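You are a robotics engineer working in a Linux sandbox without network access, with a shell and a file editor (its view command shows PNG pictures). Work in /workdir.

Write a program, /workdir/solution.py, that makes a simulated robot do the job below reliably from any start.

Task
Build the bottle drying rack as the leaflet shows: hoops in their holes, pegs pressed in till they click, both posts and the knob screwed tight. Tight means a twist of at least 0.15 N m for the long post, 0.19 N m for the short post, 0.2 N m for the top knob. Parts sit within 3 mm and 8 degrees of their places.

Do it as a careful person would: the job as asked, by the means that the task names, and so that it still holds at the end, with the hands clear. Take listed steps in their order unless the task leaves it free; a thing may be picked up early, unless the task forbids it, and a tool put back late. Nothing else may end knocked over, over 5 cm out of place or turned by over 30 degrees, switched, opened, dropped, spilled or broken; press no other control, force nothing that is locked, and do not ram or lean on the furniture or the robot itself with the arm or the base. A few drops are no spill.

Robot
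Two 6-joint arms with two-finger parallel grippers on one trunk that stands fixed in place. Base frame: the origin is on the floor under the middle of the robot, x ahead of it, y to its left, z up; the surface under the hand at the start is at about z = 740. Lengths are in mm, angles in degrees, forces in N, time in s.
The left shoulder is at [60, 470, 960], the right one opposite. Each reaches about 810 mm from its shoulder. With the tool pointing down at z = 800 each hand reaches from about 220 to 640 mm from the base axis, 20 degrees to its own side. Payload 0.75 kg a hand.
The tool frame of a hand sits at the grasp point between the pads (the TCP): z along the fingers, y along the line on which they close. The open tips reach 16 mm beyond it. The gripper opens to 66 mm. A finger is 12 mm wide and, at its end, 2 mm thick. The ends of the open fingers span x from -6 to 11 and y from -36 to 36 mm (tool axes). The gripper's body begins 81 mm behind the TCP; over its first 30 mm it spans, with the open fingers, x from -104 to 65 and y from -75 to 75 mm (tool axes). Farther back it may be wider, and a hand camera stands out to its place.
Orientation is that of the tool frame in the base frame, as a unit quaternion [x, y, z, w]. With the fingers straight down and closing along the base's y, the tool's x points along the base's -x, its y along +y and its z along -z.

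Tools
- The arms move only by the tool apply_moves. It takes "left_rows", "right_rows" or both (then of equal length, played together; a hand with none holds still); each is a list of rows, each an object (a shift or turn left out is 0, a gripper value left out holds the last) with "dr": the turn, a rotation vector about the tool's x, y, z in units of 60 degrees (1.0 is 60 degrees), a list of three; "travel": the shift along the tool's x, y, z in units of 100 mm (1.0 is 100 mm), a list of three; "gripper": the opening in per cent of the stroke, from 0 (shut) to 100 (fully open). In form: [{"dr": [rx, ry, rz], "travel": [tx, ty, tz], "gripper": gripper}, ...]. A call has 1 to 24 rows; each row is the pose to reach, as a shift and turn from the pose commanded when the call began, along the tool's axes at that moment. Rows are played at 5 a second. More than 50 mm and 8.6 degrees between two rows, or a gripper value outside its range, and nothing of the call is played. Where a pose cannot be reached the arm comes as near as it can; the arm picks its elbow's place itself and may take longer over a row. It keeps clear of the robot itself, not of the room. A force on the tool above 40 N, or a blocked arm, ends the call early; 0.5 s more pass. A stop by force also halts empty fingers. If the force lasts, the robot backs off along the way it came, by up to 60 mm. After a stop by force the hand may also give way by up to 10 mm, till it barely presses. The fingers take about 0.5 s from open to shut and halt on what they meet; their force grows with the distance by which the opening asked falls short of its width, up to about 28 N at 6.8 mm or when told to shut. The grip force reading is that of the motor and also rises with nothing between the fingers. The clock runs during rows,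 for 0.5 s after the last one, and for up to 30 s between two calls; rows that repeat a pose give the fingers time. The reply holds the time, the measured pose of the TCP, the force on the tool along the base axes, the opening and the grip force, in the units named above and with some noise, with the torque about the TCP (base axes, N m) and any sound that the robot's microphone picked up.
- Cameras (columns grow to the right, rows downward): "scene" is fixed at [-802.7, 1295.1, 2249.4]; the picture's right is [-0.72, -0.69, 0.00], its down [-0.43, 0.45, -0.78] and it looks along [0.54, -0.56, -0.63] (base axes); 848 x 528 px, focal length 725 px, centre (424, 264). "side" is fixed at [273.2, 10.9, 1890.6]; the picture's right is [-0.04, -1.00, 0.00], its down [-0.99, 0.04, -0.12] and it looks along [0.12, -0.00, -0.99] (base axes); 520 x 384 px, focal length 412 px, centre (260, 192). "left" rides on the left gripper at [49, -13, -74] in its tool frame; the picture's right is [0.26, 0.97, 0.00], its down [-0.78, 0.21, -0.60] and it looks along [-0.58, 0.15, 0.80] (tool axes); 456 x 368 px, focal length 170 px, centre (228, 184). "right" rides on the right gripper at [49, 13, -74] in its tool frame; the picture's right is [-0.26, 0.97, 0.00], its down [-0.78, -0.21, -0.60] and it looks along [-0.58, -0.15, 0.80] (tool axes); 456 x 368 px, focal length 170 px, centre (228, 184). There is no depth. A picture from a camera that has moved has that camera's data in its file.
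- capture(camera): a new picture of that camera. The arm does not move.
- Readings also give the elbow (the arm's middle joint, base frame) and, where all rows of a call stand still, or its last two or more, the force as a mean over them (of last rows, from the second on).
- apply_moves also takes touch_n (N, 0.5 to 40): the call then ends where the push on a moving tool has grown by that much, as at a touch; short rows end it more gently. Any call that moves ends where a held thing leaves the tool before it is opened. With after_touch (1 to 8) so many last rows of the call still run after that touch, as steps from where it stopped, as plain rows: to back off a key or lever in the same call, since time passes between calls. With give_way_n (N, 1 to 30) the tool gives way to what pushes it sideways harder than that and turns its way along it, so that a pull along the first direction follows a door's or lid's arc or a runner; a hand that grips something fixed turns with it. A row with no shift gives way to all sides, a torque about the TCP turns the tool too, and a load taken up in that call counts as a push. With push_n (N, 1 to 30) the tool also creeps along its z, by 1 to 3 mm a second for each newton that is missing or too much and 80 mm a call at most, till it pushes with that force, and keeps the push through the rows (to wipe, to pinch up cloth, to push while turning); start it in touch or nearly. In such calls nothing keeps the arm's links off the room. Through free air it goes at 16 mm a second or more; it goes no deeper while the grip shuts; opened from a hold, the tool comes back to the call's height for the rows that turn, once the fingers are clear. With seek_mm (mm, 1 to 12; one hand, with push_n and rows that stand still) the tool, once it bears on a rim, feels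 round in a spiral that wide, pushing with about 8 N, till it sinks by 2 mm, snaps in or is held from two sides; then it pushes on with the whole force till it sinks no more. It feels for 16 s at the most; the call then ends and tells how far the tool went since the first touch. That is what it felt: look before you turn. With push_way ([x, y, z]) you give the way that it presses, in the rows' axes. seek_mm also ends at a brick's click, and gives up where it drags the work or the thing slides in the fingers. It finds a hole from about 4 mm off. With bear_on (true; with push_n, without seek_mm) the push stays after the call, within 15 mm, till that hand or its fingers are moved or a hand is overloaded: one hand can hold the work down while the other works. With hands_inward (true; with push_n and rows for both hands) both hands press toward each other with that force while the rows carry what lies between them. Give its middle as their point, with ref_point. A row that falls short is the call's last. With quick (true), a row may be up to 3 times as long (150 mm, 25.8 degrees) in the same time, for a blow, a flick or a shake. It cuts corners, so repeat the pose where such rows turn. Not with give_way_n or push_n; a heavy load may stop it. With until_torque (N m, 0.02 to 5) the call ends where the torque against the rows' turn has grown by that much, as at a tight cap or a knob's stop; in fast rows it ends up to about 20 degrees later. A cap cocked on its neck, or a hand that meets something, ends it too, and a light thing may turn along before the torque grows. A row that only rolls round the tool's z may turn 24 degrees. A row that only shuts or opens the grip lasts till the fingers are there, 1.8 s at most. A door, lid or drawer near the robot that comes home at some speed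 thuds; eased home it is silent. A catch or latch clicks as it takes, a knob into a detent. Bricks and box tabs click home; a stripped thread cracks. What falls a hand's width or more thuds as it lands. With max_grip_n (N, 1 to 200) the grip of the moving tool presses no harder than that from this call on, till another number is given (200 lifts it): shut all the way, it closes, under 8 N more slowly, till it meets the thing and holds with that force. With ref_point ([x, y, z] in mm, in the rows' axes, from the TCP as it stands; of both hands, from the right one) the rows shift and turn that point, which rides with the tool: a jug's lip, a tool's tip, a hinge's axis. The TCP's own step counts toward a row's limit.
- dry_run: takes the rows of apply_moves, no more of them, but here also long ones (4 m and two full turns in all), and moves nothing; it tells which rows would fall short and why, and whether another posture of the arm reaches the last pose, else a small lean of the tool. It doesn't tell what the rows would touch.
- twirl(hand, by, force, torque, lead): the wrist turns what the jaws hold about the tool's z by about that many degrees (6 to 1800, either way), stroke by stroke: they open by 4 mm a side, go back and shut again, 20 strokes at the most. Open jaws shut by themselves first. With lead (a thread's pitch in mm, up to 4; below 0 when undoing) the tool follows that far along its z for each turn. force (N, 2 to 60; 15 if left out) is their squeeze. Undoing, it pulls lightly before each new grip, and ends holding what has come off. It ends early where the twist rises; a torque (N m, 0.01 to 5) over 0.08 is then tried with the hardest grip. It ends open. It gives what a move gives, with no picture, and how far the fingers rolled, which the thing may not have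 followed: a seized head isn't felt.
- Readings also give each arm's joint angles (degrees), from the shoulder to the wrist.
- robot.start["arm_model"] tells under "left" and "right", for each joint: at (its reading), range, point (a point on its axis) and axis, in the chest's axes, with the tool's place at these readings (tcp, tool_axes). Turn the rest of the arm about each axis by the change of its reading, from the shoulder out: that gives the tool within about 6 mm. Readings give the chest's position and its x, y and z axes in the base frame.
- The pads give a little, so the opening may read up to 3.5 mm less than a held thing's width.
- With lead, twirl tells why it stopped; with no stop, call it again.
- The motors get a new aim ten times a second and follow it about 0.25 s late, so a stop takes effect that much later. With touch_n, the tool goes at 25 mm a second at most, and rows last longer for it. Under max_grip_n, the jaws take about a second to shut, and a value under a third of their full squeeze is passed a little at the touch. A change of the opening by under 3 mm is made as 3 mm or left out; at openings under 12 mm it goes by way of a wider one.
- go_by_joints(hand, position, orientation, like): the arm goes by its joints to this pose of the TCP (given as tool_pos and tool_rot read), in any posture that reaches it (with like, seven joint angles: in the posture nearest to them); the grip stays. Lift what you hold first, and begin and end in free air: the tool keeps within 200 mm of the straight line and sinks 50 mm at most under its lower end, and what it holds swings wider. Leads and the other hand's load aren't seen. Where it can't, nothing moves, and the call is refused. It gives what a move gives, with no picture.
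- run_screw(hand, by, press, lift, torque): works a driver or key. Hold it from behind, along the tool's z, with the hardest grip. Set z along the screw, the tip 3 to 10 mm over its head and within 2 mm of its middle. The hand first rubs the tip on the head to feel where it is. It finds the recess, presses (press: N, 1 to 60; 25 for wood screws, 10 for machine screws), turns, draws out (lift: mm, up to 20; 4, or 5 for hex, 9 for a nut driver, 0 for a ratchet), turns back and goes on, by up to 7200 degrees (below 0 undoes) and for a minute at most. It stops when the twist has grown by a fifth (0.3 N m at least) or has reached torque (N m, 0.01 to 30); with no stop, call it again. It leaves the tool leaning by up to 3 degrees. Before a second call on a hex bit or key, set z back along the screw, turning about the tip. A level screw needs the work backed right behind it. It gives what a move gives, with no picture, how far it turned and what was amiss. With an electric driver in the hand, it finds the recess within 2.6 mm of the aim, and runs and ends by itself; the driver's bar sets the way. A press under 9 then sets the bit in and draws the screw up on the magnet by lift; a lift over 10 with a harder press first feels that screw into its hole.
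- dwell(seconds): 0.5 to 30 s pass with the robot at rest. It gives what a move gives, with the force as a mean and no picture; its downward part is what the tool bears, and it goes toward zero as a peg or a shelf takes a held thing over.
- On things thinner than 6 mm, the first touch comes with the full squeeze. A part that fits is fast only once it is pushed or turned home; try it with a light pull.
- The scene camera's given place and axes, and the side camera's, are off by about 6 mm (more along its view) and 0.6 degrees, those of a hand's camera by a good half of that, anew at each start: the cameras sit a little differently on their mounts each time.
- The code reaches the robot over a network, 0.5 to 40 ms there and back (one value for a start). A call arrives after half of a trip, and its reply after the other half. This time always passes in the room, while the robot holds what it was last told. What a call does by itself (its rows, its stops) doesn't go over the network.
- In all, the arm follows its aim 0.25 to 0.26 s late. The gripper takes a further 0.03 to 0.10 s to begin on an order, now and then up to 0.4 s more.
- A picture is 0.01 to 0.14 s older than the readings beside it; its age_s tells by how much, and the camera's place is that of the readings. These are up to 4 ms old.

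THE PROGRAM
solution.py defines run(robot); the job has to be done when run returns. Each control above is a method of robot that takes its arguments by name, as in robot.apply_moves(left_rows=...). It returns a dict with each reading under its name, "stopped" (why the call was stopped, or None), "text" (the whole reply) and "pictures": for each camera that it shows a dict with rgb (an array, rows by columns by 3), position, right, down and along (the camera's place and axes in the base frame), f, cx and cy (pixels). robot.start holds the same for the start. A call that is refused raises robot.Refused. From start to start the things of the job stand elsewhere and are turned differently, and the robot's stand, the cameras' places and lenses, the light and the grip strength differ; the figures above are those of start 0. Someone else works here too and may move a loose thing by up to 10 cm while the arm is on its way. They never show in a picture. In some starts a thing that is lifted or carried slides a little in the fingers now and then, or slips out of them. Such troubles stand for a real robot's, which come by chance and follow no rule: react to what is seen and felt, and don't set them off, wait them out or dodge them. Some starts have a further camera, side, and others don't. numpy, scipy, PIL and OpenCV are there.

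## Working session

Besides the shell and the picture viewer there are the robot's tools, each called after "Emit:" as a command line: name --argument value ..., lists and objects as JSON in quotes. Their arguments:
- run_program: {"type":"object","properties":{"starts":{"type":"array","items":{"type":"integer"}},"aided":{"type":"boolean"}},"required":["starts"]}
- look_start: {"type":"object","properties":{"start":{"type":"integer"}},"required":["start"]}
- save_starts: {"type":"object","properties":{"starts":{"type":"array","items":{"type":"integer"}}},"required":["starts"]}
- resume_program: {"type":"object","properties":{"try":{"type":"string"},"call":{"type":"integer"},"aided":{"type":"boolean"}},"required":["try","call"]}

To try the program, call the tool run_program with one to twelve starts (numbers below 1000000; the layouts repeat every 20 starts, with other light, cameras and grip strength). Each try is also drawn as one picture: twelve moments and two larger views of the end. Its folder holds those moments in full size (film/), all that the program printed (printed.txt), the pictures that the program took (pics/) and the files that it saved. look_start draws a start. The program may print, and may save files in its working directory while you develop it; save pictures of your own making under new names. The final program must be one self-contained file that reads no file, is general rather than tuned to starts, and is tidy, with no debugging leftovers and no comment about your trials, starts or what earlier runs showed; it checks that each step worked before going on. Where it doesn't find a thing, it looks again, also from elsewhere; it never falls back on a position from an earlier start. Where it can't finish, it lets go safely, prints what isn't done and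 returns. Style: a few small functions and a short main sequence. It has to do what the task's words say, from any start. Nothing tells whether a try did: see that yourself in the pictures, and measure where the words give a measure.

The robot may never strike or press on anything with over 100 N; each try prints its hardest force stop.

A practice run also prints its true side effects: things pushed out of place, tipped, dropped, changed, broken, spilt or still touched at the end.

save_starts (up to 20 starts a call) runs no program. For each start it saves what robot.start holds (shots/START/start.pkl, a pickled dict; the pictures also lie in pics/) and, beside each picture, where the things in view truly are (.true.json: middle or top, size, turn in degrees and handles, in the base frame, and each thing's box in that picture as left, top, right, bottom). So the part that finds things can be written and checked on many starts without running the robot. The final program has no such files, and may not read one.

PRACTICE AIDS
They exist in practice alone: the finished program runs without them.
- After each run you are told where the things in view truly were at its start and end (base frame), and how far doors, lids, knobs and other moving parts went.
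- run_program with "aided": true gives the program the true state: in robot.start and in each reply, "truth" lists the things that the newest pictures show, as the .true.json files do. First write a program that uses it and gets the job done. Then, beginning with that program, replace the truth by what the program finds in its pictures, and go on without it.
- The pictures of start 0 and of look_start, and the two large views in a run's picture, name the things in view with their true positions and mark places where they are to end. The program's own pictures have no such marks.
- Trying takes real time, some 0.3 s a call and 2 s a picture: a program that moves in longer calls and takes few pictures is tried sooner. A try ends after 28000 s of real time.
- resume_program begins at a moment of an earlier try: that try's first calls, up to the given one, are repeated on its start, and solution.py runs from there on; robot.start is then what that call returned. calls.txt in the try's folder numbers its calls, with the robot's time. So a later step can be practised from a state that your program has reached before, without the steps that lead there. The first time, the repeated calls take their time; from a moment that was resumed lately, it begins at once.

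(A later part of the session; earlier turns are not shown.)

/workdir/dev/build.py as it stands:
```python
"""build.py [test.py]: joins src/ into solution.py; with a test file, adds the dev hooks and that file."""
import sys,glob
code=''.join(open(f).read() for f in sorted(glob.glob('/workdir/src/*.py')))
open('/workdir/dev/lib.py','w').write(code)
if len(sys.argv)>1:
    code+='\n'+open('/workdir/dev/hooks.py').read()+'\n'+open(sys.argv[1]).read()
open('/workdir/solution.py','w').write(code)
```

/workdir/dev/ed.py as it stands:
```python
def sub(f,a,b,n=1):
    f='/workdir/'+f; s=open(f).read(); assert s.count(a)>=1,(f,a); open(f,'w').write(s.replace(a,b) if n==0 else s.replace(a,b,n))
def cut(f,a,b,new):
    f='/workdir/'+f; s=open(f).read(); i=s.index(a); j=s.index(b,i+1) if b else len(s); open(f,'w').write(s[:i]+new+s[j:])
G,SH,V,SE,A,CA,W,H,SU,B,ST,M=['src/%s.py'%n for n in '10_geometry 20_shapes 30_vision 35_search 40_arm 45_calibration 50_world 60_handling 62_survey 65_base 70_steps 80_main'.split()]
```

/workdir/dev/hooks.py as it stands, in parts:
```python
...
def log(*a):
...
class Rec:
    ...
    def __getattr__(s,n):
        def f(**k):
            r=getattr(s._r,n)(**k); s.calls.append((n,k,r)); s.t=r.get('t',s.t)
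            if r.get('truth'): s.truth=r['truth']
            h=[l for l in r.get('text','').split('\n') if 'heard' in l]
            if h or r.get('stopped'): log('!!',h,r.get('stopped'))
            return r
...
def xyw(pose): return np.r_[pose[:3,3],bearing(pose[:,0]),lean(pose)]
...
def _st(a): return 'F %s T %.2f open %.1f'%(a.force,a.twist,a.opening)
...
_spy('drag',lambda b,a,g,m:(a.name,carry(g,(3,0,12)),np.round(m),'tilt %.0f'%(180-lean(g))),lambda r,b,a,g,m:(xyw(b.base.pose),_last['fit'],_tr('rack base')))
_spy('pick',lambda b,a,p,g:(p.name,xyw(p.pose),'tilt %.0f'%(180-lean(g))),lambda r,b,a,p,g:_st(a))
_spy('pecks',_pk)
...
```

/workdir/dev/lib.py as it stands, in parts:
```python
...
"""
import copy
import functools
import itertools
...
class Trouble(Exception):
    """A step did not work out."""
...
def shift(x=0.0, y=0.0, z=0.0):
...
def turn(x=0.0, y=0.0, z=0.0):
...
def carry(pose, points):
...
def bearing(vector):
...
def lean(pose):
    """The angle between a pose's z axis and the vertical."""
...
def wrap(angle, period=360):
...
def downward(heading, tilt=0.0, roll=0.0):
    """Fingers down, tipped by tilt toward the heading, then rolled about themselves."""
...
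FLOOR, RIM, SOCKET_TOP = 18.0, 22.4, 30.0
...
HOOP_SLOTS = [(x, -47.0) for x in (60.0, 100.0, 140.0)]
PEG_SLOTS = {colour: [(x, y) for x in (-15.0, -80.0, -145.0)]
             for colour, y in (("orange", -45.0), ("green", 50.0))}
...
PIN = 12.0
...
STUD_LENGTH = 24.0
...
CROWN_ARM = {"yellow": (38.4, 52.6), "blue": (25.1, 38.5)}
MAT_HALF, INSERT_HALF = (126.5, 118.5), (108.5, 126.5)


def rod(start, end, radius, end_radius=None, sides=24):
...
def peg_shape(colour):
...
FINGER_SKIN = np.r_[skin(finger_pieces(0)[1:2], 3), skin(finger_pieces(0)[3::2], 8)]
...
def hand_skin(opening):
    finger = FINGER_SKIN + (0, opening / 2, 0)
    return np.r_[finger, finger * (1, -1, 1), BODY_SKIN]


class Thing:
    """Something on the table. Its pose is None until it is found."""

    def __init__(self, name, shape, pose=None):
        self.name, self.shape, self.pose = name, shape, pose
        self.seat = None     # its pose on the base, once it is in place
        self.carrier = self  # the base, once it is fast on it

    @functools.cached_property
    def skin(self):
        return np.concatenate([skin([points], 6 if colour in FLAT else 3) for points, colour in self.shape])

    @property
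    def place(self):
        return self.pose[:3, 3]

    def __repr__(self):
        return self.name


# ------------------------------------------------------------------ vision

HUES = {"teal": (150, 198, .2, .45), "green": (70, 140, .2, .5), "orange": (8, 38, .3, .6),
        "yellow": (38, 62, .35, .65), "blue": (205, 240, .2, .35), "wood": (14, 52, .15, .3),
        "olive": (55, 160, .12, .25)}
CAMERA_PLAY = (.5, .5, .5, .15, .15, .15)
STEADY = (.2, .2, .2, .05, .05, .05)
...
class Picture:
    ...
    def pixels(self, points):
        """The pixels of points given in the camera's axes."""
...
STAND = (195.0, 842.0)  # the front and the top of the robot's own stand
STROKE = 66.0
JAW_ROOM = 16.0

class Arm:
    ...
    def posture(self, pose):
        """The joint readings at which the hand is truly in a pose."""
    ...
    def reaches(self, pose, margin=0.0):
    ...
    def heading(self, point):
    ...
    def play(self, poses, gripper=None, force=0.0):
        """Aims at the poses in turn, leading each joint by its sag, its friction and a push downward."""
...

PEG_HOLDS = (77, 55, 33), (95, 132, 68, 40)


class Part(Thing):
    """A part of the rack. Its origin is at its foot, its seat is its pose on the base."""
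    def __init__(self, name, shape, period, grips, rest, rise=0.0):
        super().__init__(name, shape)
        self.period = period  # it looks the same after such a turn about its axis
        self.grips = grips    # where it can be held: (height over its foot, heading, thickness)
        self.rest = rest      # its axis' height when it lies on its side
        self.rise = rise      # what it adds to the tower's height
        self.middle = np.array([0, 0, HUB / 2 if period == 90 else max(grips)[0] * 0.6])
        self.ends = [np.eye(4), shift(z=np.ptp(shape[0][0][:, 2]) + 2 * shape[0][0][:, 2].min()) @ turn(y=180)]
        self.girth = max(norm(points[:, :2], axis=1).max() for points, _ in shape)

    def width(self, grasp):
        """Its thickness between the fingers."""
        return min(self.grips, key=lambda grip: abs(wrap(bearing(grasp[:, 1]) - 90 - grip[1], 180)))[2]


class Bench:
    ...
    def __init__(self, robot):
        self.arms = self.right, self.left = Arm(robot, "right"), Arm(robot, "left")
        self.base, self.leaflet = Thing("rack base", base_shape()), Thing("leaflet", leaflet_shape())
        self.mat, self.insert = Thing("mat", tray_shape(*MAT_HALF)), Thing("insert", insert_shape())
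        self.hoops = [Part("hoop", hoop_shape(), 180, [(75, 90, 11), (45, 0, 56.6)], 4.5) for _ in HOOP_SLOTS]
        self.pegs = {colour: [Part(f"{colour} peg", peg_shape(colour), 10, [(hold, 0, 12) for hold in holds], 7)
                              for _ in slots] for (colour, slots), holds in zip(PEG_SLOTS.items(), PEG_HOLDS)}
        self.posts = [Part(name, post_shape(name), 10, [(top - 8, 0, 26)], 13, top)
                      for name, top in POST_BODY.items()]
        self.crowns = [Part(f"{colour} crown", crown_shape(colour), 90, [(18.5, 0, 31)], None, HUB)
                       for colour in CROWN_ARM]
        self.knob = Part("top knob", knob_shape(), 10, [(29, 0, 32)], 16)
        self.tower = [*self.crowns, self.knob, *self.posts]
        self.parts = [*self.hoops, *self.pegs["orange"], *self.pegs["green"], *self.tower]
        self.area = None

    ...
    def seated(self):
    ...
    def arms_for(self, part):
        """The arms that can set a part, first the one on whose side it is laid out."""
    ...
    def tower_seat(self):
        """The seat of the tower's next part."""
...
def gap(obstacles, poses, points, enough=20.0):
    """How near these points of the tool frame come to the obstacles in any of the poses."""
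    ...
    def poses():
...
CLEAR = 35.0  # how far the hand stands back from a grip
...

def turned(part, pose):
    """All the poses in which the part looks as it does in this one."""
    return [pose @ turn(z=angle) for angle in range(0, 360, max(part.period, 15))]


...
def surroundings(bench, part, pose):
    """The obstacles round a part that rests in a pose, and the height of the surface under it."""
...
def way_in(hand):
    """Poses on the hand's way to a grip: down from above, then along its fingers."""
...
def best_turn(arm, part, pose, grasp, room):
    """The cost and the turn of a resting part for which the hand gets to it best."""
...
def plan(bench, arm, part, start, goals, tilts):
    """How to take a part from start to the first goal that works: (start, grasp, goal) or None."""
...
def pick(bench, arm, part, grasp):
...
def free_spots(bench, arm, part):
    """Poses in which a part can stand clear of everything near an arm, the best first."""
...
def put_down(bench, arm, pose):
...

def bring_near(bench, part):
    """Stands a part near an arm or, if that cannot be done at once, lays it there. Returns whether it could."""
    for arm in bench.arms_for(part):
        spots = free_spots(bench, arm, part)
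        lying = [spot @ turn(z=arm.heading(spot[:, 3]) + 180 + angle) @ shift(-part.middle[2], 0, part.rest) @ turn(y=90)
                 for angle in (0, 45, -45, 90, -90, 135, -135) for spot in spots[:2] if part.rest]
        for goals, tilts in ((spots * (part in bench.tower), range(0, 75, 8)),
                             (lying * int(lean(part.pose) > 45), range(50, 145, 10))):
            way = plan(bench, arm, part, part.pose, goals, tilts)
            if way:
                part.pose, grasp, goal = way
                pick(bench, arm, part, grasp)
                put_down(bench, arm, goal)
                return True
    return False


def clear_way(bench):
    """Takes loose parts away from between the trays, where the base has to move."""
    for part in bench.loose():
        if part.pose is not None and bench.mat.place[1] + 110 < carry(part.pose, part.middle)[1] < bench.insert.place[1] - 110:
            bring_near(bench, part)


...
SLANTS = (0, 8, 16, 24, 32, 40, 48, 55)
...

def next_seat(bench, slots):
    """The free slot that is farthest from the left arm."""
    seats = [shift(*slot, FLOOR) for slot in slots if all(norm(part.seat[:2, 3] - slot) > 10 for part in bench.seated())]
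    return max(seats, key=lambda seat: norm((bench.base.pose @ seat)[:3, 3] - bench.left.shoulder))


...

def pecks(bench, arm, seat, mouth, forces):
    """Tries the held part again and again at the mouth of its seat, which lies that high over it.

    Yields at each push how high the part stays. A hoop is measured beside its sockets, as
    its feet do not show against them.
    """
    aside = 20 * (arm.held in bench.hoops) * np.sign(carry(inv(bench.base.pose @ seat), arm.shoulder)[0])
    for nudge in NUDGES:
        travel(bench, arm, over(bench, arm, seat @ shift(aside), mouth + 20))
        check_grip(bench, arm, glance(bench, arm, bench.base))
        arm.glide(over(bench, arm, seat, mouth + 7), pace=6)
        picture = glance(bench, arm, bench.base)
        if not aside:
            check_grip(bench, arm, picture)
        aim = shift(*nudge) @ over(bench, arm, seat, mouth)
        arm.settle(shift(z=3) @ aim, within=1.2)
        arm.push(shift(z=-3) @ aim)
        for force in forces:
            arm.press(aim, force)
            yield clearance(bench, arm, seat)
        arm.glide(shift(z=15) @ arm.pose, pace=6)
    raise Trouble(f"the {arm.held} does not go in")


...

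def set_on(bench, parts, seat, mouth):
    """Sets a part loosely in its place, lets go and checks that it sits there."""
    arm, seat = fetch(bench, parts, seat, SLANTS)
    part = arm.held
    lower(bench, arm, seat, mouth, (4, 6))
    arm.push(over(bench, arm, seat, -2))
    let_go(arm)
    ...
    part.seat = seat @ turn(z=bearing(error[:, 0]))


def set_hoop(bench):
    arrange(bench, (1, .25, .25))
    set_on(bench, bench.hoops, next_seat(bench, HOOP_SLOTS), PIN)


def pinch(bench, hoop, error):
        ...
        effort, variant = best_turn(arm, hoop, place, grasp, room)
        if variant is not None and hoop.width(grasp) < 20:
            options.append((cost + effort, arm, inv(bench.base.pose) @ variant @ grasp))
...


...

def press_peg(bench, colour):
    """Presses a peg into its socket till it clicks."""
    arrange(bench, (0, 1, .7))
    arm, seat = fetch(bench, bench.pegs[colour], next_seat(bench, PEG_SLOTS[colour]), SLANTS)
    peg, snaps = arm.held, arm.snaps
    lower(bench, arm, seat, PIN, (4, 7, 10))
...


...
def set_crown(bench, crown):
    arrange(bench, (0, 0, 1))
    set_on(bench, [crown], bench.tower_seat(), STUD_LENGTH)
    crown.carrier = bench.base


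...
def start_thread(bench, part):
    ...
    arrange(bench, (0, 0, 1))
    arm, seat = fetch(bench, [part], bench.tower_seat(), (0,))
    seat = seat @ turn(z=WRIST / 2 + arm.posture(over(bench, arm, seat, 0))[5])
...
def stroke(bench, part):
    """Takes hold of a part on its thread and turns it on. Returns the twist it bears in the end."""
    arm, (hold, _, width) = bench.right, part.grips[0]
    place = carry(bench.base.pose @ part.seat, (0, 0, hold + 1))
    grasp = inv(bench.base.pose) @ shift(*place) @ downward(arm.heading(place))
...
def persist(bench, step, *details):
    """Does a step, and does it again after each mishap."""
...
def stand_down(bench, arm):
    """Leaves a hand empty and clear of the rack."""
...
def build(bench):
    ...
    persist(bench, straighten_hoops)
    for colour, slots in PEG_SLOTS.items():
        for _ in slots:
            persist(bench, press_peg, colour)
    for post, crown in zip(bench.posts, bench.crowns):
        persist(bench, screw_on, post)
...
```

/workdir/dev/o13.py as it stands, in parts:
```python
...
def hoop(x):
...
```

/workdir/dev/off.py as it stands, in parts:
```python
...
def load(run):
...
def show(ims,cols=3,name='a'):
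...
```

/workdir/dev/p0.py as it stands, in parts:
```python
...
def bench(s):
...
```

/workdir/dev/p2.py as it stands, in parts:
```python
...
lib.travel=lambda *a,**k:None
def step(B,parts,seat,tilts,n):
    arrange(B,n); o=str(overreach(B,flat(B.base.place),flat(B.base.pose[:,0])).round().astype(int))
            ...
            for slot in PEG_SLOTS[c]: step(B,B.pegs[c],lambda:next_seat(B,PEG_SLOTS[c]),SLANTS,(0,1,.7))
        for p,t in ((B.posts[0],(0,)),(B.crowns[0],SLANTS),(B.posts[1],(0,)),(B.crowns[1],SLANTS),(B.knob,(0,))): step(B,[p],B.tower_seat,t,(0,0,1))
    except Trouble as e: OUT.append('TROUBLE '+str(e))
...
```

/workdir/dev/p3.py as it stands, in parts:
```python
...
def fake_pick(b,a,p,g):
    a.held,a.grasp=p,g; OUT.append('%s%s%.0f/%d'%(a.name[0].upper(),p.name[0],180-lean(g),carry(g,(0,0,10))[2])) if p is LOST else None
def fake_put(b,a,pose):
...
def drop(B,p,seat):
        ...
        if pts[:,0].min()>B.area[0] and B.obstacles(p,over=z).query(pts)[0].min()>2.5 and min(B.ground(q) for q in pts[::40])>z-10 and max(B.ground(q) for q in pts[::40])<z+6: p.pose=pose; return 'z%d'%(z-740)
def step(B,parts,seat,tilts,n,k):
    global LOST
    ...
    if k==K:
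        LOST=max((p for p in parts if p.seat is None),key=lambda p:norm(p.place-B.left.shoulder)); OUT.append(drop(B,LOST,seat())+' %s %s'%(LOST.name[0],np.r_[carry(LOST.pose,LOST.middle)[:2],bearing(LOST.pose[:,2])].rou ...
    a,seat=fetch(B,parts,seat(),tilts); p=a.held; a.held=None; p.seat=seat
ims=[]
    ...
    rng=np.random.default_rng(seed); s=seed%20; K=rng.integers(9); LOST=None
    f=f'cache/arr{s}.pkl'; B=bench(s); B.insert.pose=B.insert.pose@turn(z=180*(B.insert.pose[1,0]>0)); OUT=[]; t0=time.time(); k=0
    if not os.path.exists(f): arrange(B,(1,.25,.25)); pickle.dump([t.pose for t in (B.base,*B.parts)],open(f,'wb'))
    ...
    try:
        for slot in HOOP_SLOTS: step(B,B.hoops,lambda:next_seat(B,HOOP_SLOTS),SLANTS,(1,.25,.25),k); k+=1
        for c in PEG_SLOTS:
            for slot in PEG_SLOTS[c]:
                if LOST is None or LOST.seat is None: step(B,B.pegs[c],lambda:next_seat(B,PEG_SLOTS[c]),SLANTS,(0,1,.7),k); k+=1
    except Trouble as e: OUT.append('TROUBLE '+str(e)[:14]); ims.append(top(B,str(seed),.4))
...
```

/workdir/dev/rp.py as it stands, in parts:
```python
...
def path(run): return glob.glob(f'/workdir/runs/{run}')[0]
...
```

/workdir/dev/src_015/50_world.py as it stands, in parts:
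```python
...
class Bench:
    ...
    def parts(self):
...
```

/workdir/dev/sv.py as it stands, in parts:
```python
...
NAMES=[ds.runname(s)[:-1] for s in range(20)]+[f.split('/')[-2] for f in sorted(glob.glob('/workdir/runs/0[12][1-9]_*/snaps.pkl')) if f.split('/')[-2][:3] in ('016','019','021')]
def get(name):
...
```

```bash
cd /workdir/dev && cat > e.py <<'E'
from ed import *
cut(H,'def bring_near','def clear_way','''def lying_spots(bench, arm, part, spots):
    """Poses in which a part can lie on free spots so that the arm can stand it up from there."""
    for angle, spot in itertools.product((90, -90, 45, -45, 135, -135, 180), spots[:3]):
        pose = spot @ turn(z=arm.heading(spot[:, 3]) + angle) @ shift(-part.middle[2], 0, part.rest) @ turn(y=90)
        if plan(bench, arm, part, pose, [spot @ turn(z=arm.heading(spot[:, 3]))], (48, 55)):
            yield pose


def bring_near(bench, part):
    """Stands a part near an arm or, if that cannot be done at once, lays it there. Returns whether it could."""
    for arm in bench.arms_for(part):
        spots = free_spots(bench, arm, part)
        way = part in bench.tower and plan(bench, arm, part, part.pose, spots, range(0, 75, 8))
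        if not way and lean(part.pose) > 45:
            way = plan(bench, arm, part, part.pose, lying_spots(bench, arm, part, spots), range(50, 145, 10))
        if way:
            part.pose, grasp, goal = way
            pick(bench, arm, part, grasp)
            put_down(bench, arm, goal)
            return True
    return False


''')
sub(SH,'''    finger = FINGER_SKIN + (0, opening / 2, 0)''','''    finger = FINGER_SKIN + (0, min(opening, STROKE) / 2, 0)''')
sub(A,'STROKE = 66.0\n','')
sub(SH,'MAT_HALF, INSERT_HALF = (126.5, 118.5), (108.5, 126.5)\n','MAT_HALF, INSERT_HALF = (126.5, 118.5), (108.5, 126.5)\nSTROKE = 66.0\n')
E
python3 e.py; cd ..; python3 dev/build.py dev/t0.py; cd dev; export OMP_NUM_THREADS=1; (timeout 560 python3 p3.py 0 20 > /tmp/a0 2>&1 &  timeout 560 python3 p3.py 30 20 > /tmp/a1 2>&1; wait); cat /tmp/a0 /tmp/a1 | grep -E "LY|TROU|rror"; python3 -c "
import cv2,numpy as np
a,b=cv2.imread('../view/p0.png'),cv2.imread('../view/p30.png'); w=max(a.shape[1],b.shape[1]); f=lambda i:np.pad(i,((0,0),(0,w-i.shape[1]),(0,0))); cv2.imwrite('../view/a.png',np.r_[f(a),f(b)])"
```

```text
 0 k7 z5 g [520. 246.  10.] Lg90/95 >LY Lg55/94 3s
 3 k7 z5 g [397. 199. -96.] Lg100/131 >LY Lg48/131 13s
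 8 k6 z0 g [592.  26.  32.] TROUBLE there is no wa 58s
10 k6 z5 g [ 422.  223. -175.] Lg100/67 >LY Lg55/131 7s
11 k1 z5 h [312. 319. 127.] TROUBLE there is no wa 1s
12 k5 z5 o [353. 434. 169.] Lo100/76 >LY Lo48/76 4s
13 k8 z0 g [543. 195.  28.] TROUBLE there is no wa 18s
14 k1 z0 h [ 330.  142. -129.] TROUBLE there is no wa 23s
17 k6 z0 g [ 451.  133. -175.] Lg100/94 >LY Lg48/135 9s
19 k5 z5 o [477. 241. 112.] TROUBLE there is no wa 16s
30 k0 z0 h [252. 165. -78.] TROUBLE there is no wa 1s
31 k4 z5 o [ 415.  355. -116.] TROUBLE there is no wa 15s
34 k0 z0 h [363. 217. 140.] TROUBLE there is no wa 23s
35 k0 z18 h [418. -31.  28.] TROUBLE there is no wa 9s
37 k1 z0 h [234. 131. 115.] TROUBLE there is no wa 1s
38 k2 z5 h [320. 339. -95.] TROUBLE there is no wa 1s
42 k0 z5 h [361. 196. -87.] TROUBLE there is no wa 2s
44 k6 z0 g [471. 259.  -8.] Lg90/132 >LY Lg48/94 4s
46 k4 z5 o [449. 339. -24.] Lo90/33 >LY Lo48/76 5s
47 k0 z0 h [ 319.  126. -175.] TROUBLE there is no wa 1s
48 k1 z0 h [400.  75.  90.] TROUBLE there is no wa 2s
49 k0 z0 h [ 336.  137. -177.] TROUBLE there is no wa 6s
```

View /workdir/view/a.png

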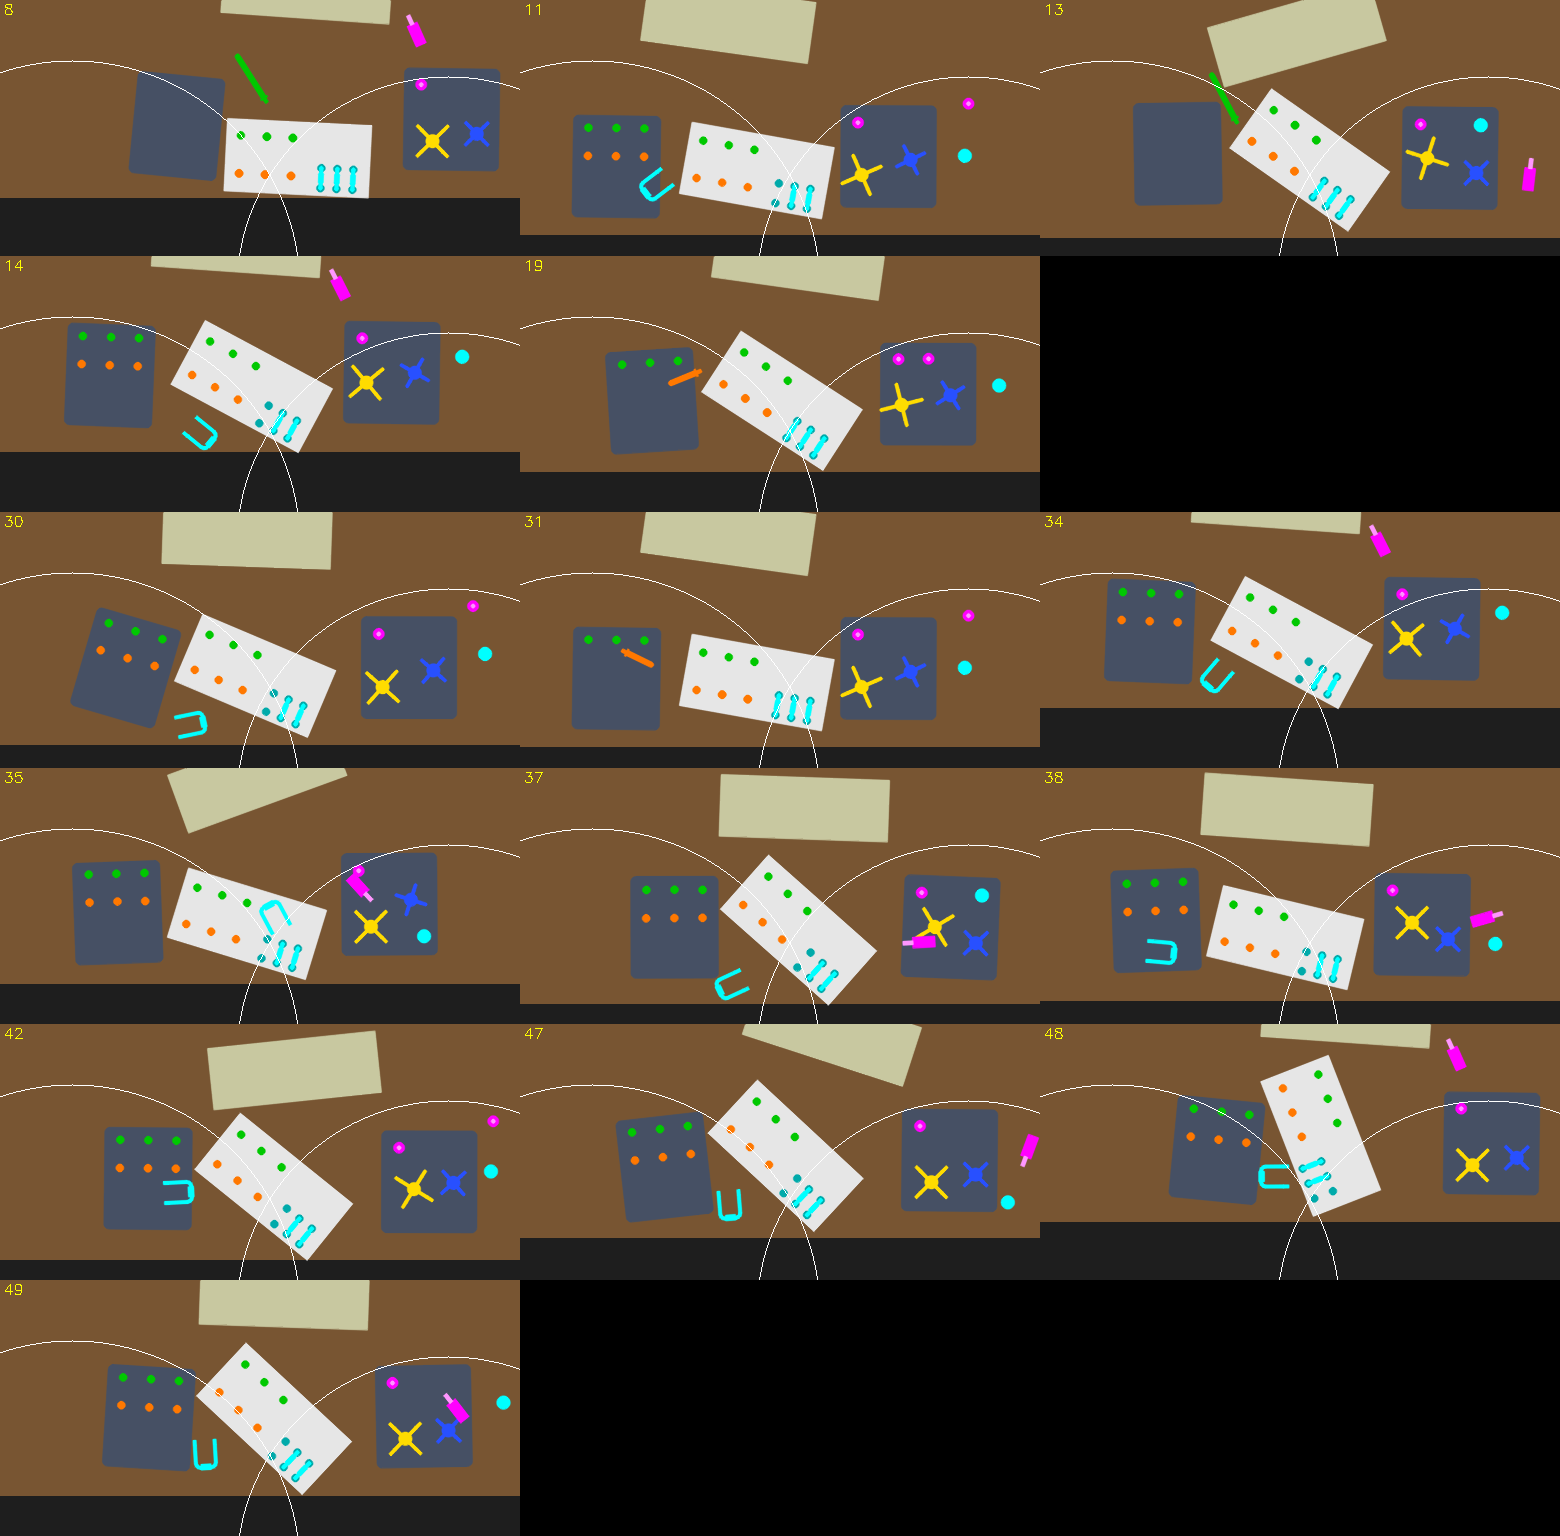

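```bash
cd /workdir && ls view | head -50; python3 - <<'E'
import sys; sys.path.insert(0,'dev')
from sv import *
best=None
for name in NAMES[:30]:
    B,P,T=get(name)
    c=carry(B.leaflet.pose,[(0,210,0),(0,-210,0),(150,-210,310),(150,210,310)])
    for p in P:
        s=carry(inv(p.pose),c); u=p.pixels(s)
        if (s[:,2]>30).all() and (abs(u-p.centre)<p.centre+25).all():
            a=cv2.contourArea(u.astype(np.float32))
            if best is None or a>best[0]: best=a,u,p,name
a,u,p,name=best; print(a,name,p.n)
H=cv2.getPerspectiveTransform(u.astype(np.float32),np.float32([(0,690),(840,690),(840,0),(0,0)]))
show([cv2.warpPerspective(p.rgb,H,(840,690),flags=cv2.INTER_CUBIC).clip(0,255).astype(np.uint8)],1)
E
```

```text
a.png
all_scene.png
all_side.png
p0.png
p10.png
p14.png
p30.png
59006.24048392526 016_start117 6
```

View /workdir/view/a.png

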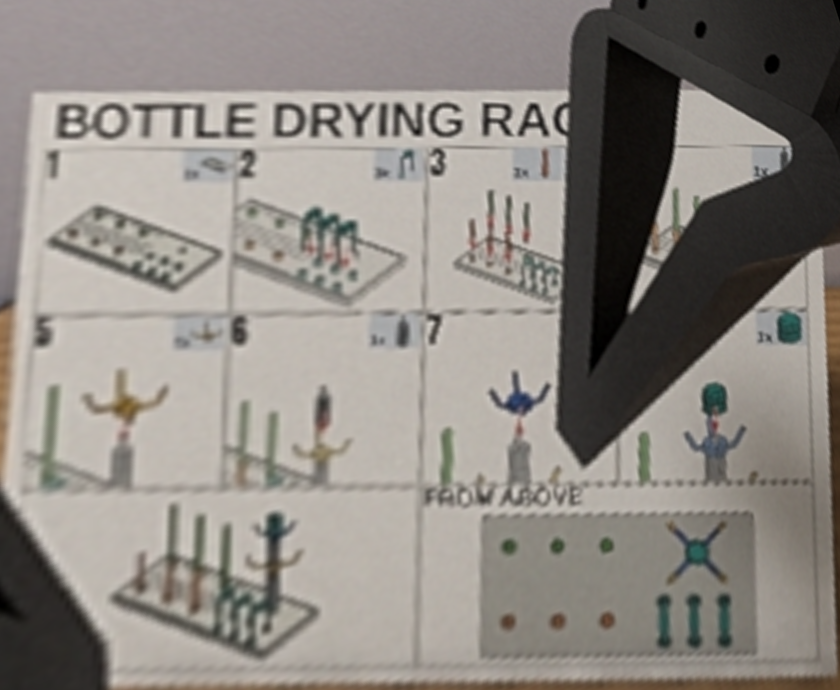

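```bash
cd /workdir/dev && cat > e.py <<'E'
from ed import *
cut(ST,'def next_seat','def pecks','''def next_seats(bench, parts, slots):
    """For each of these like parts that is still loose, the free slot farthest from the left arm."""
    seats = [shift(*slot, FLOOR) for slot in slots if all(norm(part.seat[:2, 3] - slot) > 10 for part in bench.seated())]
    seats.sort(key=lambda seat: norm((bench.base.pose @ seat)[:3, 3] - bench.left.shoulder))
    return {part: seats[-1] for part in parts if part.seat is None}


def fetch(bench, seats, tilts):
    """Gets one of the parts in hand. Returns the arm, and the part's seat turned to suit the grip."""
    base = bench.base
    for arm in bench.arms:
        if arm.held:
            goal = base.pose @ seats[arm.held] if arm.held in seats else None
            goal = goal if goal is None else best_turn(arm, arm.held, goal, arm.grasp, surroundings(bench, arm.held, goal))[1]
            if goal is None:
                raise Trouble(f"the {arm.held} cannot be set as it is held")
            return arm, inv(base.pose) @ goal
    seen = [part for part in seats if part.pose is not None]
    for part in sorted(seen, key=lambda part: (lean(part.pose) < 45, part.middle[2], -norm(part.place - bench.left.shoulder))):
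        for _ in range(3):
            for arm in bench.arms_for(part):
                way = plan(bench, arm, part, part.pose, [base.pose @ seats[part]], tilts)
                if way:
                    part.pose, grasp, goal = way
                    seat = inv(base.pose) @ goal
                    pick(bench, arm, part, grasp)
                    return arm, seat
            if not bring_near(bench, part):
                break
    raise Trouble(f"no {next(iter(seats))} is {'to be had' if seen else 'to be seen'}")


''')
sub(ST,'''def set_on(bench, parts, seat, mouth):''','''def set_on(bench, seats, mouth):''')
sub(ST,'fetch(bench, parts, seat, SLANTS)','fetch(bench, seats, SLANTS)')
sub(ST,'set_on(bench, bench.hoops, next_seat(bench, HOOP_SLOTS), PIN)','set_on(bench, next_seats(bench, bench.hoops, HOOP_SLOTS), PIN)')
sub(ST,'''def press_peg(bench, colour):''','def press_peg(bench):')
sub(ST,'''    arm, seat = fetch(bench, bench.pegs[colour], next_seat(bench, PEG_SLOTS[colour]), SLANTS)
''','''    orange, green = (next_seats(bench, bench.pegs[colour], slots) for colour, slots in PEG_SLOTS.items())
    arm, seat = fetch(bench, orange | green, SLANTS)
''')
sub(ST,'set_on(bench, [crown], bench.tower_seat(), STUD_LENGTH)','set_on(bench, {crown: bench.tower_seat()}, STUD_LENGTH)')
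sub(ST,'fetch(bench, [part], bench.tower_seat(), (0,))','fetch(bench, {part: bench.tower_seat()}, (0,))')
sub(M,'''    for colour, slots in PEG_SLOTS.items():
        for _ in slots:
            persist(bench, press_peg, colour)
''','''    for _ in itertools.chain(*PEG_SLOTS.values()):
        persist(bench, press_peg)
''')
sub(ST,'if variant is not None and hoop.width(grasp) < 20:','if variant is not None and hoop.width(grasp) == hoop.grips[0].width:')
# grips
sub(W,'''PEG_HOLDS = (77, 55, 33), (95, 132, 68, 40)
''','''Grip = collections.namedtuple("Grip", "height width heading aside", defaults=(0, 0))
HOOP_GRIPS = [Grip(75, 11, 90), Grip(45, 56.6), *(Grip(z, 6.6, 0, y) for z in (45, 25) for y in (25, -25))]
PEG_GRIPS = {"orange": [Grip(z, 12) for z in (77, 55, 33)], "green": [Grip(z, 12) for z in (95, 132, 68, 40)]}
''')
sub(G,'import copy\n','import collections\nimport copy\n')
sub(W,'''        self.grips = grips    # where it can be held: (height over its foot, heading, thickness)
''','''        self.grips = grips    # where it can be held, the best first
''')
sub(W,'max(grips)[0] * 0.6','max(grips).height * 0.6')
sub(W,'''        return min(self.grips, key=lambda grip: abs(wrap(bearing(grasp[:, 1]) - 90 - grip[1], 180)))[2]
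''','''        return min(self.grips, key=lambda grip: abs(wrap(bearing(grasp[:, 1]) - 90 - grip.heading, 180))
                   + abs(grasp[1, 3] - grip.aside)).width
''')
sub(W,'[(75, 90, 11), (45, 0, 56.6)], 4.5)','HOOP_GRIPS, 4.5)')
cut(W,'        self.pegs = {','        self.posts','''        self.pegs = {colour: [Part(f"{colour} peg", peg_shape(colour), 10, PEG_GRIPS[colour], 7) for _ in slots]
                     for colour, slots in PEG_SLOTS.items()}
''')
sub(W,'[(top - 8, 0, 26)]','[Grip(top - 8, 26)]')
sub(W,'[(18.5, 0, 31)]','[Grip(18.5, 31)]')
sub(W,'[(29, 0, 32)]','[Grip(29, 32)]')
cut(H,'@functools.cache\ndef grasps','def turned','''@functools.cache
def grasps(part, tilts):
    """The hand's poses in a part's axes, each with a cost, the cheapest first.

    The lower grips are for a part that lies. One leg of a hoop serves only to move it aside.
    """
    found, own = [], cKDTree(part.skin)
    for (rank, grip), tilt, flip in itertools.product(enumerate(part.grips), tilts, (0, 180)):
        if tilt >= (60 if grip.aside else 30 if rank > 1 else 0):
            for back in (0, 5, 9, 12, 15) if tilt > 25 and part.rest else [0]:
                grasp = (shift(0, grip.aside, grip.height) @ downward(grip.heading, tilt, flip)
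                         @ shift(-2.5 * (part.period == 90), 0, -back))
                if gap(own, [grasp], hand_skin(grip.width + JAW_ROOM), 3) > 2.5:
                    found.append(((min(tilt, 45) / 15) ** 1.5 + flip / 180 + back / 5 + 2 * min(rank, 2), grasp))
    return sorted(found, key=lambda option: option[0])


''')
sub(ST,'''    arm, (hold, _, width) = bench.right, part.grips[0]
''','''    arm, (hold, width, _, _) = bench.right, part.grips[0]
''')
E
python3 e.py; cd ..; python3 dev/build.py dev/t0.py; cd dev; cat > p5.py <<'E'
from top import *
s=14; B=bench(s); B.insert.pose=B.insert.pose@turn(z=180*(B.insert.pose[1,0]>0))
for t,p in zip((B.base,*B.parts),pickle.load(open(f'cache/arr{s}.pkl','rb'))): t.pose=p
h=B.hoops[0]; a=B.left
for spot in free_spots(B,a,h)[:3]:
 up=spot@turn(z=a.heading(spot[:,3])); print(xyw(spot))
 for ang in (90,-90,45,-45,135,-135):
  pose=spot@turn(z=a.heading(spot[:,3])+ang)@shift(-h.middle[2],0,h.rest)@turn(y=90); ob,gr=surroundings(B,h,pose)
  for c,g in grasps(h,(55,)):
    if h.width(g)>20:
        hand=pose@g; pts=hand_skin(66)
        if carry(hand,pts)[:,2].min()>gr and g[0,3]>-11: print('  ',ang,round(180-lean(g)),g[1,1],a.posture(hand).round(),a.reaches(hand,4),a.reaches(hand@shift(z=-CLEAR),1),'low %.1f'%(carry(hand,pts)[:,2].min()-gr),'gap %.1f'%gap(ob,way_in(hand),pts,14),'up',a.posture(up@g).round(),'%.1f'%(carry(up@g,pts)[:,2].min()-gr),best_turn(a,h,up,g,(ob,gr))[0])
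E
python3 p5.py
```

```text
[478.  596.5 740.    0.    0. ]
   90 55 0.9999999999999999 [ 32.  54.  83. -36.  63. -48.] True True low 0.5 gap 14.0 up [  17.   39.  128.  183.   44. -179.] 21.3 inf
   -90 55 0.9999999999999999 [ 1. 54. 83. 43. 63. 50.] True True low 0.5 gap 0.4 up [  17.   39.  128.  183.   44. -179.] 21.3 inf
   45 55 0.9999999999999999 [ 26.  66.  58. -16.  89. -28.] True True low 0.5 gap 14.0 up [  17.   39.  128.  183.   44. -179.] 21.3 inf
   -45 55 0.9999999999999999 [ 7. 66. 58. 23. 89. 30.] True True low 0.5 gap 5.0 up [  17.   39.  128.  183.   44. -179.] 21.3 inf
   135 55 0.9999999999999999 [ 30.  44. 107. -70.  33. -54.] True True low 0.5 gap 14.0 up [  17.   39.  128.  183.   44. -179.] 21.3 inf
   -135 55 0.9999999999999999 [  3.  44. 107.  77.  33.  56.] True True low 0.5 gap 0.5 up [  17.   39.  128.  183.   44. -179.] 21.3 inf
[538.  576.5 740.    0.    0. ]
   90 55 0.9999999999999999 [ 26.  62.  67. -34.  69. -55.] True True low 0.5 gap 14.0 up [  12.   42.  117. -177.   36.  181.] 21.3 inf
   -90 55 0.9999999999999999 [-2. 62. 67. 41. 69. 57.] True True low 0.5 gap 0.3 up [  12.   42.  117. -177.   36.  181.] 21.3 inf
   45 55 0.9999999999999999 [ 21.  78.  32. -17. 101. -33.] False False low 0.5 gap 14.0 up [  12.   42.  117. -177.   36.  181.] 21.3 inf
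   -45 55 0.9999999999999999 [  4.  78.  32.  23. 101.  35.] False False low 0.5 gap 7.8 up [  12.   42.  117. -177.   36.  181.] 21.3 inf
   135 55 0.9999999999999999 [ 24.  49.  94. -60.  35. -68.] True True low 0.5 gap 14.0 up [  12.   42.  117. -177.   36.  181.] 21.3 inf
   -135 55 0.9999999999999999 [ 0. 49. 94. 67. 35. 70.] True True low 0.5 gap 1.1 up [  12.   42.  117. -177.   36.  181.] 21.3 inf
[418.  596.5 740.    0.    0. ]
   90 55 0.9999999999999999 [ 37.  48.  98. -39.  58. -41.] True True low 0.5 gap 14.0 up [  19.   36.  139. -177.   53.  181.] 21.3 inf
   -90 55 0.9999999999999999 [ 2. 48. 98. 45. 58. 43.] True True low 0.5 gap 0.3 up [  19.   36.  139. -177.   53.  181.] 21.3 inf
   45 55 0.9999999999999999 [ 30.  57.  77. -16.  79. -24.] True True low 0.5 gap 14.0 up [  19.   36.  139. -177.   53.  181.] 21.3 inf
   -45 55 0.9999999999999999 [ 9. 57. 77. 23. 79. 26.] True True low 0.5 gap 12.1 up [  19.   36.  139. -177.   53.  181.] 21.3 inf
   135 55 0.9999999999999999 [ 36.  39. 119. -81.  33. -39.] True True low 0.5 gap 14.0 up [  19.   36.  139. -177.   53.  181.] 21.3 inf
   -135 55 0.9999999999999999 [  3.  39. 119.  88.  33.  41.] True True low 0.5 gap 0.5 up [  19.   36.  139. -177.   53.  181.] 21.3 inf
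```

```bash
cd /workdir/dev && cat > e.py <<'E'
from ed import *
sub(H,'''        if plan(bench, arm, part, pose, [spot @ turn(z=arm.heading(spot[:, 3]))], (48, 55)):
''','''        room = surroundings(bench, part, pose)
        if any(best_turn(arm, part, pose, grasp, room)[0] < 5 for _, grasp in grasps(part, (48, 55))):
''')
sub(H,'(90, -90, 45, -45, 135, -135, 180)','(110, -110, 135, -135, 80, -80, 180, 45, -45)')
sub('dev/p3.py','''def step(B,parts,seat,tilts,n,k):''','def step(B,seats,n,k):')
sub('dev/p3.py','''for p in parts if p.seat is None),key=lambda p:norm(p.place-B.left.shoulder)); OUT.append(drop(B,LOST,seat())''','''for p in seats()),key=lambda p:(-p.middle[2],norm(p.place-B.left.shoulder))); OUT.append(drop(B,LOST,seats()[LOST])''')
sub('dev/p3.py','fetch(B,parts,seat(),tilts)','fetch(B,seats(),SLANTS)')
cut('dev/p3.py','        for slot in HOOP_SLOTS: step','    except','''        for k in range(9):
            if LOST is None or LOST.seat is None:
                if k<3: step(B,lambda:next_seats(B,B.hoops,HOOP_SLOTS),(1,.25,.25),k)
                else: step(B,lambda:next_seats(B,B.pegs['orange'],PEG_SLOTS['orange'])|next_seats(B,B.pegs['green'],PEG_SLOTS['green']),(0,1,.7),k)
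''')
sub('dev/p3.py',"carry(g,(0,0,10))[2]))","carry(g,(0,0,10))[2])+'s'*int(abs(g[1,3])>20))")
sub('dev/p2.py','def step(B,parts,seat,tilts,n):','def step(B,seats,tilts,n):')
sub('dev/p2.py','fetch(B,parts,seat(),tilts)','fetch(B,seats(),tilts)')
sub('dev/p2.py','step(B,B.hoops,lambda:next_seat(B,HOOP_SLOTS)','step(B,lambda:next_seats(B,B.hoops,HOOP_SLOTS)')
sub('dev/p2.py','step(B,B.pegs[c],lambda:next_seat(B,PEG_SLOTS[c])','step(B,lambda:next_seats(B,B.pegs[c],PEG_SLOTS[c])')
sub('dev/p2.py','step(B,[p],B.tower_seat,t','step(B,lambda:{p:B.tower_seat()},t')
sub('dev/p2.py','B=bench(s);','B=bench(s); B.insert.pose=B.insert.pose@turn(z=180*(B.insert.pose[1,0]>0));')
E
python3 e.py; cd ..; python3 dev/build.py dev/t0.py; cd dev; export OMP_NUM_THREADS=1; (timeout 560 python3 p3.py 0 20 > /tmp/a0 2>&1 &  timeout 560 python3 p3.py 30 20 > /tmp/a1 2>&1; wait); cat /tmp/a0 /tmp/a1 | grep -E "LY|TROU|rror"; python3 -c "
import cv2,numpy as np
a,b=cv2.imread('../view/p0.png'),cv2.imread('../view/p30.png'); w=max(a.shape[1],b.shape[1]); f=lambda i:np.pad(i,((0,0),(0,w-i.shape[1]),(0,0))); cv2.imwrite('../view/a.png',np.r_[f(a),f(b)])"
```

```text
 0 k7 z5 g [520. 246.  10.] Lg90/95 >LY Lg48/94 2s
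 2 k7 z0 g [ 549.  180. -153.] Lg90/95 >LY Lg55/94 8s
 3 k7 z5 g [397. 199. -96.] Lg100/131 >LY Lg48/94 13s
 8 k6 z0 g [592.  26.  32.] TROUBLE no green peg i 64s
10 k6 z5 g [ 422.  223. -175.] Lg90/95 >LY Lg48/94 5s
11 k1 z5 h [312. 319. 127.] Lh90/45s >LY Lh48/46 1s
12 k5 z5 o [353. 434. 169.] Lo100/76 >LY Lo48/76 4s
13 k8 z0 g [543. 195.  28.] TROUBLE no green peg i 13s
14 k1 z0 h [ 330.  142. -129.] Lh90/45 >LY Lh48/46 6s
17 k6 z0 g [ 451.  133. -175.] Lg90/95 >LY Lg48/94 5s
19 k5 z5 o [477. 241. 112.] Lo90/33 >LY Lo48/76 17s
30 k0 z0 h [252. 165. -78.] Lh90/45s >LY Lh48/46 0s
33 k7 z5 g [517. 269. 144.] Lg100/94 >LY Lg48/94 4s
34 k0 z0 h [363. 217. 140.] Lh90/45 >LY Lh48/46 3s
35 k0 z18 h [418. -31.  28.] Lh100/44s >LY Lh48/46 1s
37 k1 z0 h [234. 131. 115.] Lh100/24s >LY Lh48/46 0s
38 k2 z5 h [320. 339. -95.] Lh80/45 >LY Lh48/46 1s
42 k0 z5 h [361. 196. -87.] Lh60/47 >LY Lh48/46 1s
44 k6 z0 g [471. 259.  -8.] Lg90/132 >LY Lg48/94 3s
46 k4 z5 o [449. 339. -24.] Lo90/33 >LY Lo48/76 2s
47 k0 z0 h [ 319.  126. -175.] Lh90/45s >LY Lh48/46 1s
48 k1 z0 h [400.  75.  90.] Lh80/45s >LY Lh90/45 >LY Lh90/45 >LY Lh90/45 >LY Lh90/45 >LY Lh90/45 >LY TROUBLE no hoop is to  3s
49 k0 z0 h [ 336.  137. -177.] Lh90/45s >LY Lh55/46 2s
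```

```bash
cd /workdir && cat > dev/t3.py <<'E'
ATTEMPTS=4
_sab={}
_travel0=travel
def travel(bench,arm,goal,*a,**k):
    if 'rng' not in _sab:
        r=_sab['rng']=np.random.default_rng(int(abs(sum(_R[0].start['right_joint angles']))*10)+int(_R[0].start['pictures']['left']['rgb'].sum()%1000))
        _sab['todo']=[bench.hoops[r.integers(3)],bench.pegs['orange'][r.integers(3)],bench.pegs['green'][r.integers(3)],bench.parts[r.integers(9)]]
    if arm.held and arm.held in _sab['todo']:
        _sab['todo']=[p for p in _sab['todo'] if p is not arm.held]; share=_sab['rng'].uniform(.08,.55)
        def run(poses,gripper=None):
            del arm.run
            arm.play(poses[:int(len(poses)*share)+1]); log('SABOTAGE',arm.held.name,arm.pose[:3,3].round()); arm.grip(60); arm.grip(0)
            raise Trouble('dropped')
        arm.run=run
    return _travel0(bench,arm,goal,*a,**k)
_persist=persist
def persist(bench,step,*d):
    if step.__name__ in('straighten_hoops','screw_on','set_crown'): return
    if _sab.get('skip')==step.__name__: return
    try: return _persist(bench,step,*d)
    except Trouble:
        if step.__name__ not in('set_hoop','press_peg'): raise
        log('SABOTAGE','skip',step.__name__); _sab['skip']=step.__name__
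        for arm in sorted(bench.arms,key=lambda arm:arm.pose[2,3]): stand_down(bench,arm)
E
python3 - <<'E'
import sys; sys.path.insert(0,'dev')
from ed import *
sub('dev/hooks.py',"(p.name,xyw(p.pose),'tilt %.0f'%(180-lean(g))),lambda r,b,a,p,g:_st(a))","(a.name,p.name,xyw(p.pose),'tilt %.0f'%(180-lean(g)),g[:3,3].round()),lambda r,b,a,p,g:_st(a))\n_spy('grip',lambda a,o:None if o else ('tips',carry(a.pose,[(3,a.opening/2,16),(3,-a.opening/2,16)])[:,2]),None,Arm)\n_spy('bring_near',None,lambda r,b,p:(p.name,r) if p.pose is not None and lean(p.pose)>45 or r else None)")
sub('dev/hooks.py',"            if h or r.get('stopped')","            h+=[l[-90:] for l in r.get('text','').split('\\n') if 'out of reach' in l]\n            if h or r.get('stopped')")
E
python3 dev/build.py dev/t3.py; cd dev;  export OMP_NUM_THREADS=1; (timeout 500 python3 p2.py 0 1 2 3 4 5 6 7 8 9 > /tmp/a0 2>&1 &  timeout 500 python3 p2.py 10 11 12 13 14 15 16 17 18 19 > /tmp/a1 2>&1; wait); cat /tmp/a0 /tmp/a1 | sed 's/\[[^]]*\]//g' | tr -s ' '
```

```text
 0 dl0 dr12 h24f h8 h0 o0 o0 o0 g16/95 g16/95 g8/95 l0 y0 s64 >up s0 b0 t0 2s
 1 dl12 dr24 h8 h8 h0 dl0 dl0 o0 o0 o0 g8/95 g0/95 g0/95 l0 y0 s64 >up s0 b0 t0 10s
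 2 s56f >up dr0 dr24 dr0 h16 h8 h8 o0 o0 o0 g24/95 g16/95 g16/95 l0 y0 s0 b0 t0 6s
 3 t0 >up dl12 dr0 h16 h0 h0 dr0 dr0 dr12 dr0 dr12 dr0 dr12 dr0 dl24 dr0 dl0 o8 o0 o0 g24/95 g8/95 g0/95 l0 y0 s64 >up s0 b0 t0 11s
 4 dr0 h16 h0 h0 o0 o0 o0 g0/95 g0/95 g0/95 l0 y0 s100 >LY s64 >up s0 b0 t0 2s
 5 h0 h0 h0 t8 >up dr0 dr24 dr0 dl24 dl12 o8 o0 o0 g24/95 g16/95 g8/95 l0 y0 s56f >up s0 b0 t0 5s
 6 dr0 dl0 dr0 h16 h8 h8 o0 o0 o0 g24/95 g16/95 g16/95 l0 y0 s0 b0 t0 3s
 7 s90f >LY dl24 dr12 h16 h8 h8 dr0 dl12 o8 o0 o0 g24/95 g8/95 g0/95 l0 y0 s64 >up s0 b0 t0 5s
 8 t0 >up dr24 dr0 dr24 dr0 h16 h16 h8 dr0 dr24 dr0 dr12 dr24 o16 o0 o0 g32/95 g16/95 g8/95 l0 y0 s120 >LY s64 >up s0 b0 t0 12s
 9 dr0 dl12 dr0 h16 h16 h8 dr0 dl12 o8 o0 o0 g24/95 g8/95 g0/95 l0 y0 s48 >up s0 b0 t0 5s
10 s64 >up dr0 h16 h8 h0 o0 o0 o0 g8/95 g8/95 g0/95 l0 y0 s0 b0 t0 2s
11 s56f >up dr0 h8 h0 h0 o0 o0 o0 g0/95 g0/95 g0/95 l0 y0 s0 b0 t0 2s
12 s90f >LY dr0 h16 h0 h0 o0 o0 o0 g0/95 g0/95 g0/95 l0 y0 s64 >up s0 b0 t0 5s
13 dr0 dl0 dr0 h16 h8 h0 o0 o0 o0 g24/95 g16/95 g16/95 l0 y0 s48 >up s0 b0 t0 4s
14 dl0 dr24 h24 h8 h8 dr12 dl0 o0 o0 o0 g16/95 g0/95 g0/95 l0 y0 TROUBLE no short post is to be had 17s
15 dl0 dr12 h16 h8 h0 o0 o0 o0 g8/95 g0/95 g0/95 l0 y0 s64 >up s0 b0 t0 4s
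16 t32 >up dr0 dl12 dr0 h16 h16f h8 dr0 dl12 o0 o0 o0 g24/95 g16/95 g8/95 l0 y0 s0 b0 t0 15s
17 dr0 dl0 dr0 h16 h8 h8 dr0 dl0 o8 o0 o0 g24/95 g8/95 g0/95 l0 y0 s100 >LY s64 >up s0 b0 t0 8s
18 dr12 h16 h0 h0 o0 o0 o0 g0/95 g0/95 g0/95 l0 y0 s48 >up s0 b0 t0 1s
19 dr0 dl0 dr0 h16 h8 h8 o0 o0 o0 g24/95 g16/95 g16/95 l0 y0 s0 b0 t0 5s
```

```bash
cd /workdir && sed -i 's/range(50, 145, 10)/range(50, 155, 10)/' src/60_handling.py && python3 dev/build.py dev/t3.py; cd dev; cat > p5.py <<'E'
from top import *
s=14; B=bench(s); h=B.posts[1]; a=B.right; print(xyw(h.pose),bearing(h.pose[:,2]))
room=surroundings(B,h,h.pose)
for c,g in grasps(h,range(50,155,10)):
    e,v=best_turn(a,h,h.pose,g,room)
    if v is not None: print(round(180-lean(g)),g[1,1].round(),g[:3,3].round(),'%.1f %.1f'%(c,e),a.posture(v@g).round(),'%.2f'%(v@g)[2,1])
sp=free_spots(B,a,h); print([xyw(p) for p in sp]); print([(xyw(p)[:2].round(),round(bearing(p[:,2]))) for p in lying_spots(B,a,h,sp)])
E
python3 p5.py; python3 p2.py 14
```

```text
[ 675.6 -212.8  752.6   22.8   90. ] 26.818315486943938
[array([ 418. , -548.4,  740. ,    0. ,    0. ]), array([ 378. , -508.4,  740. ,    0. ,    0. ]), array([ 438. , -488.4,  740. ,    0. ,    0. ]), array([ 578. , -348.4,  745. ,    0. ,    0. ]), array([ 598. , -548.4,  740. ,    0. ,    0. ])]
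[(array([ 422., -576.]), 98), (array([ 384., -536.]), 103), (array([ 446., -515.]), 107), (array([ 433., -525.]), -122), (array([ 391., -483.]), -117), (array([ 449., -462.]), -113), (array([ 433., -572.]), 123), (array([ 395., -531.]), 128), (array([ 442., -533.]), -147), (array([ 400., -491.]), -142), (array([ 459., -469.]), -138), (array([ 407., -574.]), 68), (array([ 370., -535.]), 73), (array([ 419., -520.]), -92), (array([ 376., -480.]), -87), (array([ 434., -460.]), -83), (array([ 394., -564.]), 33), (array([ 356., -526.]), 38), (array([ 417., -507.]), 42), (array([ 403., -525.]), -57), (array([ 361., -486.]), -52), (array([ 419., -467.]), -48)]
14 dl0 dr24 [ 1  5 26] h24 h8 h8 dr12 dl0 [76  0  0] o0 o0 o0 g16/95 g0/95 g0/95 l0 y0 TROUBLE no short post is to be had 17s
```

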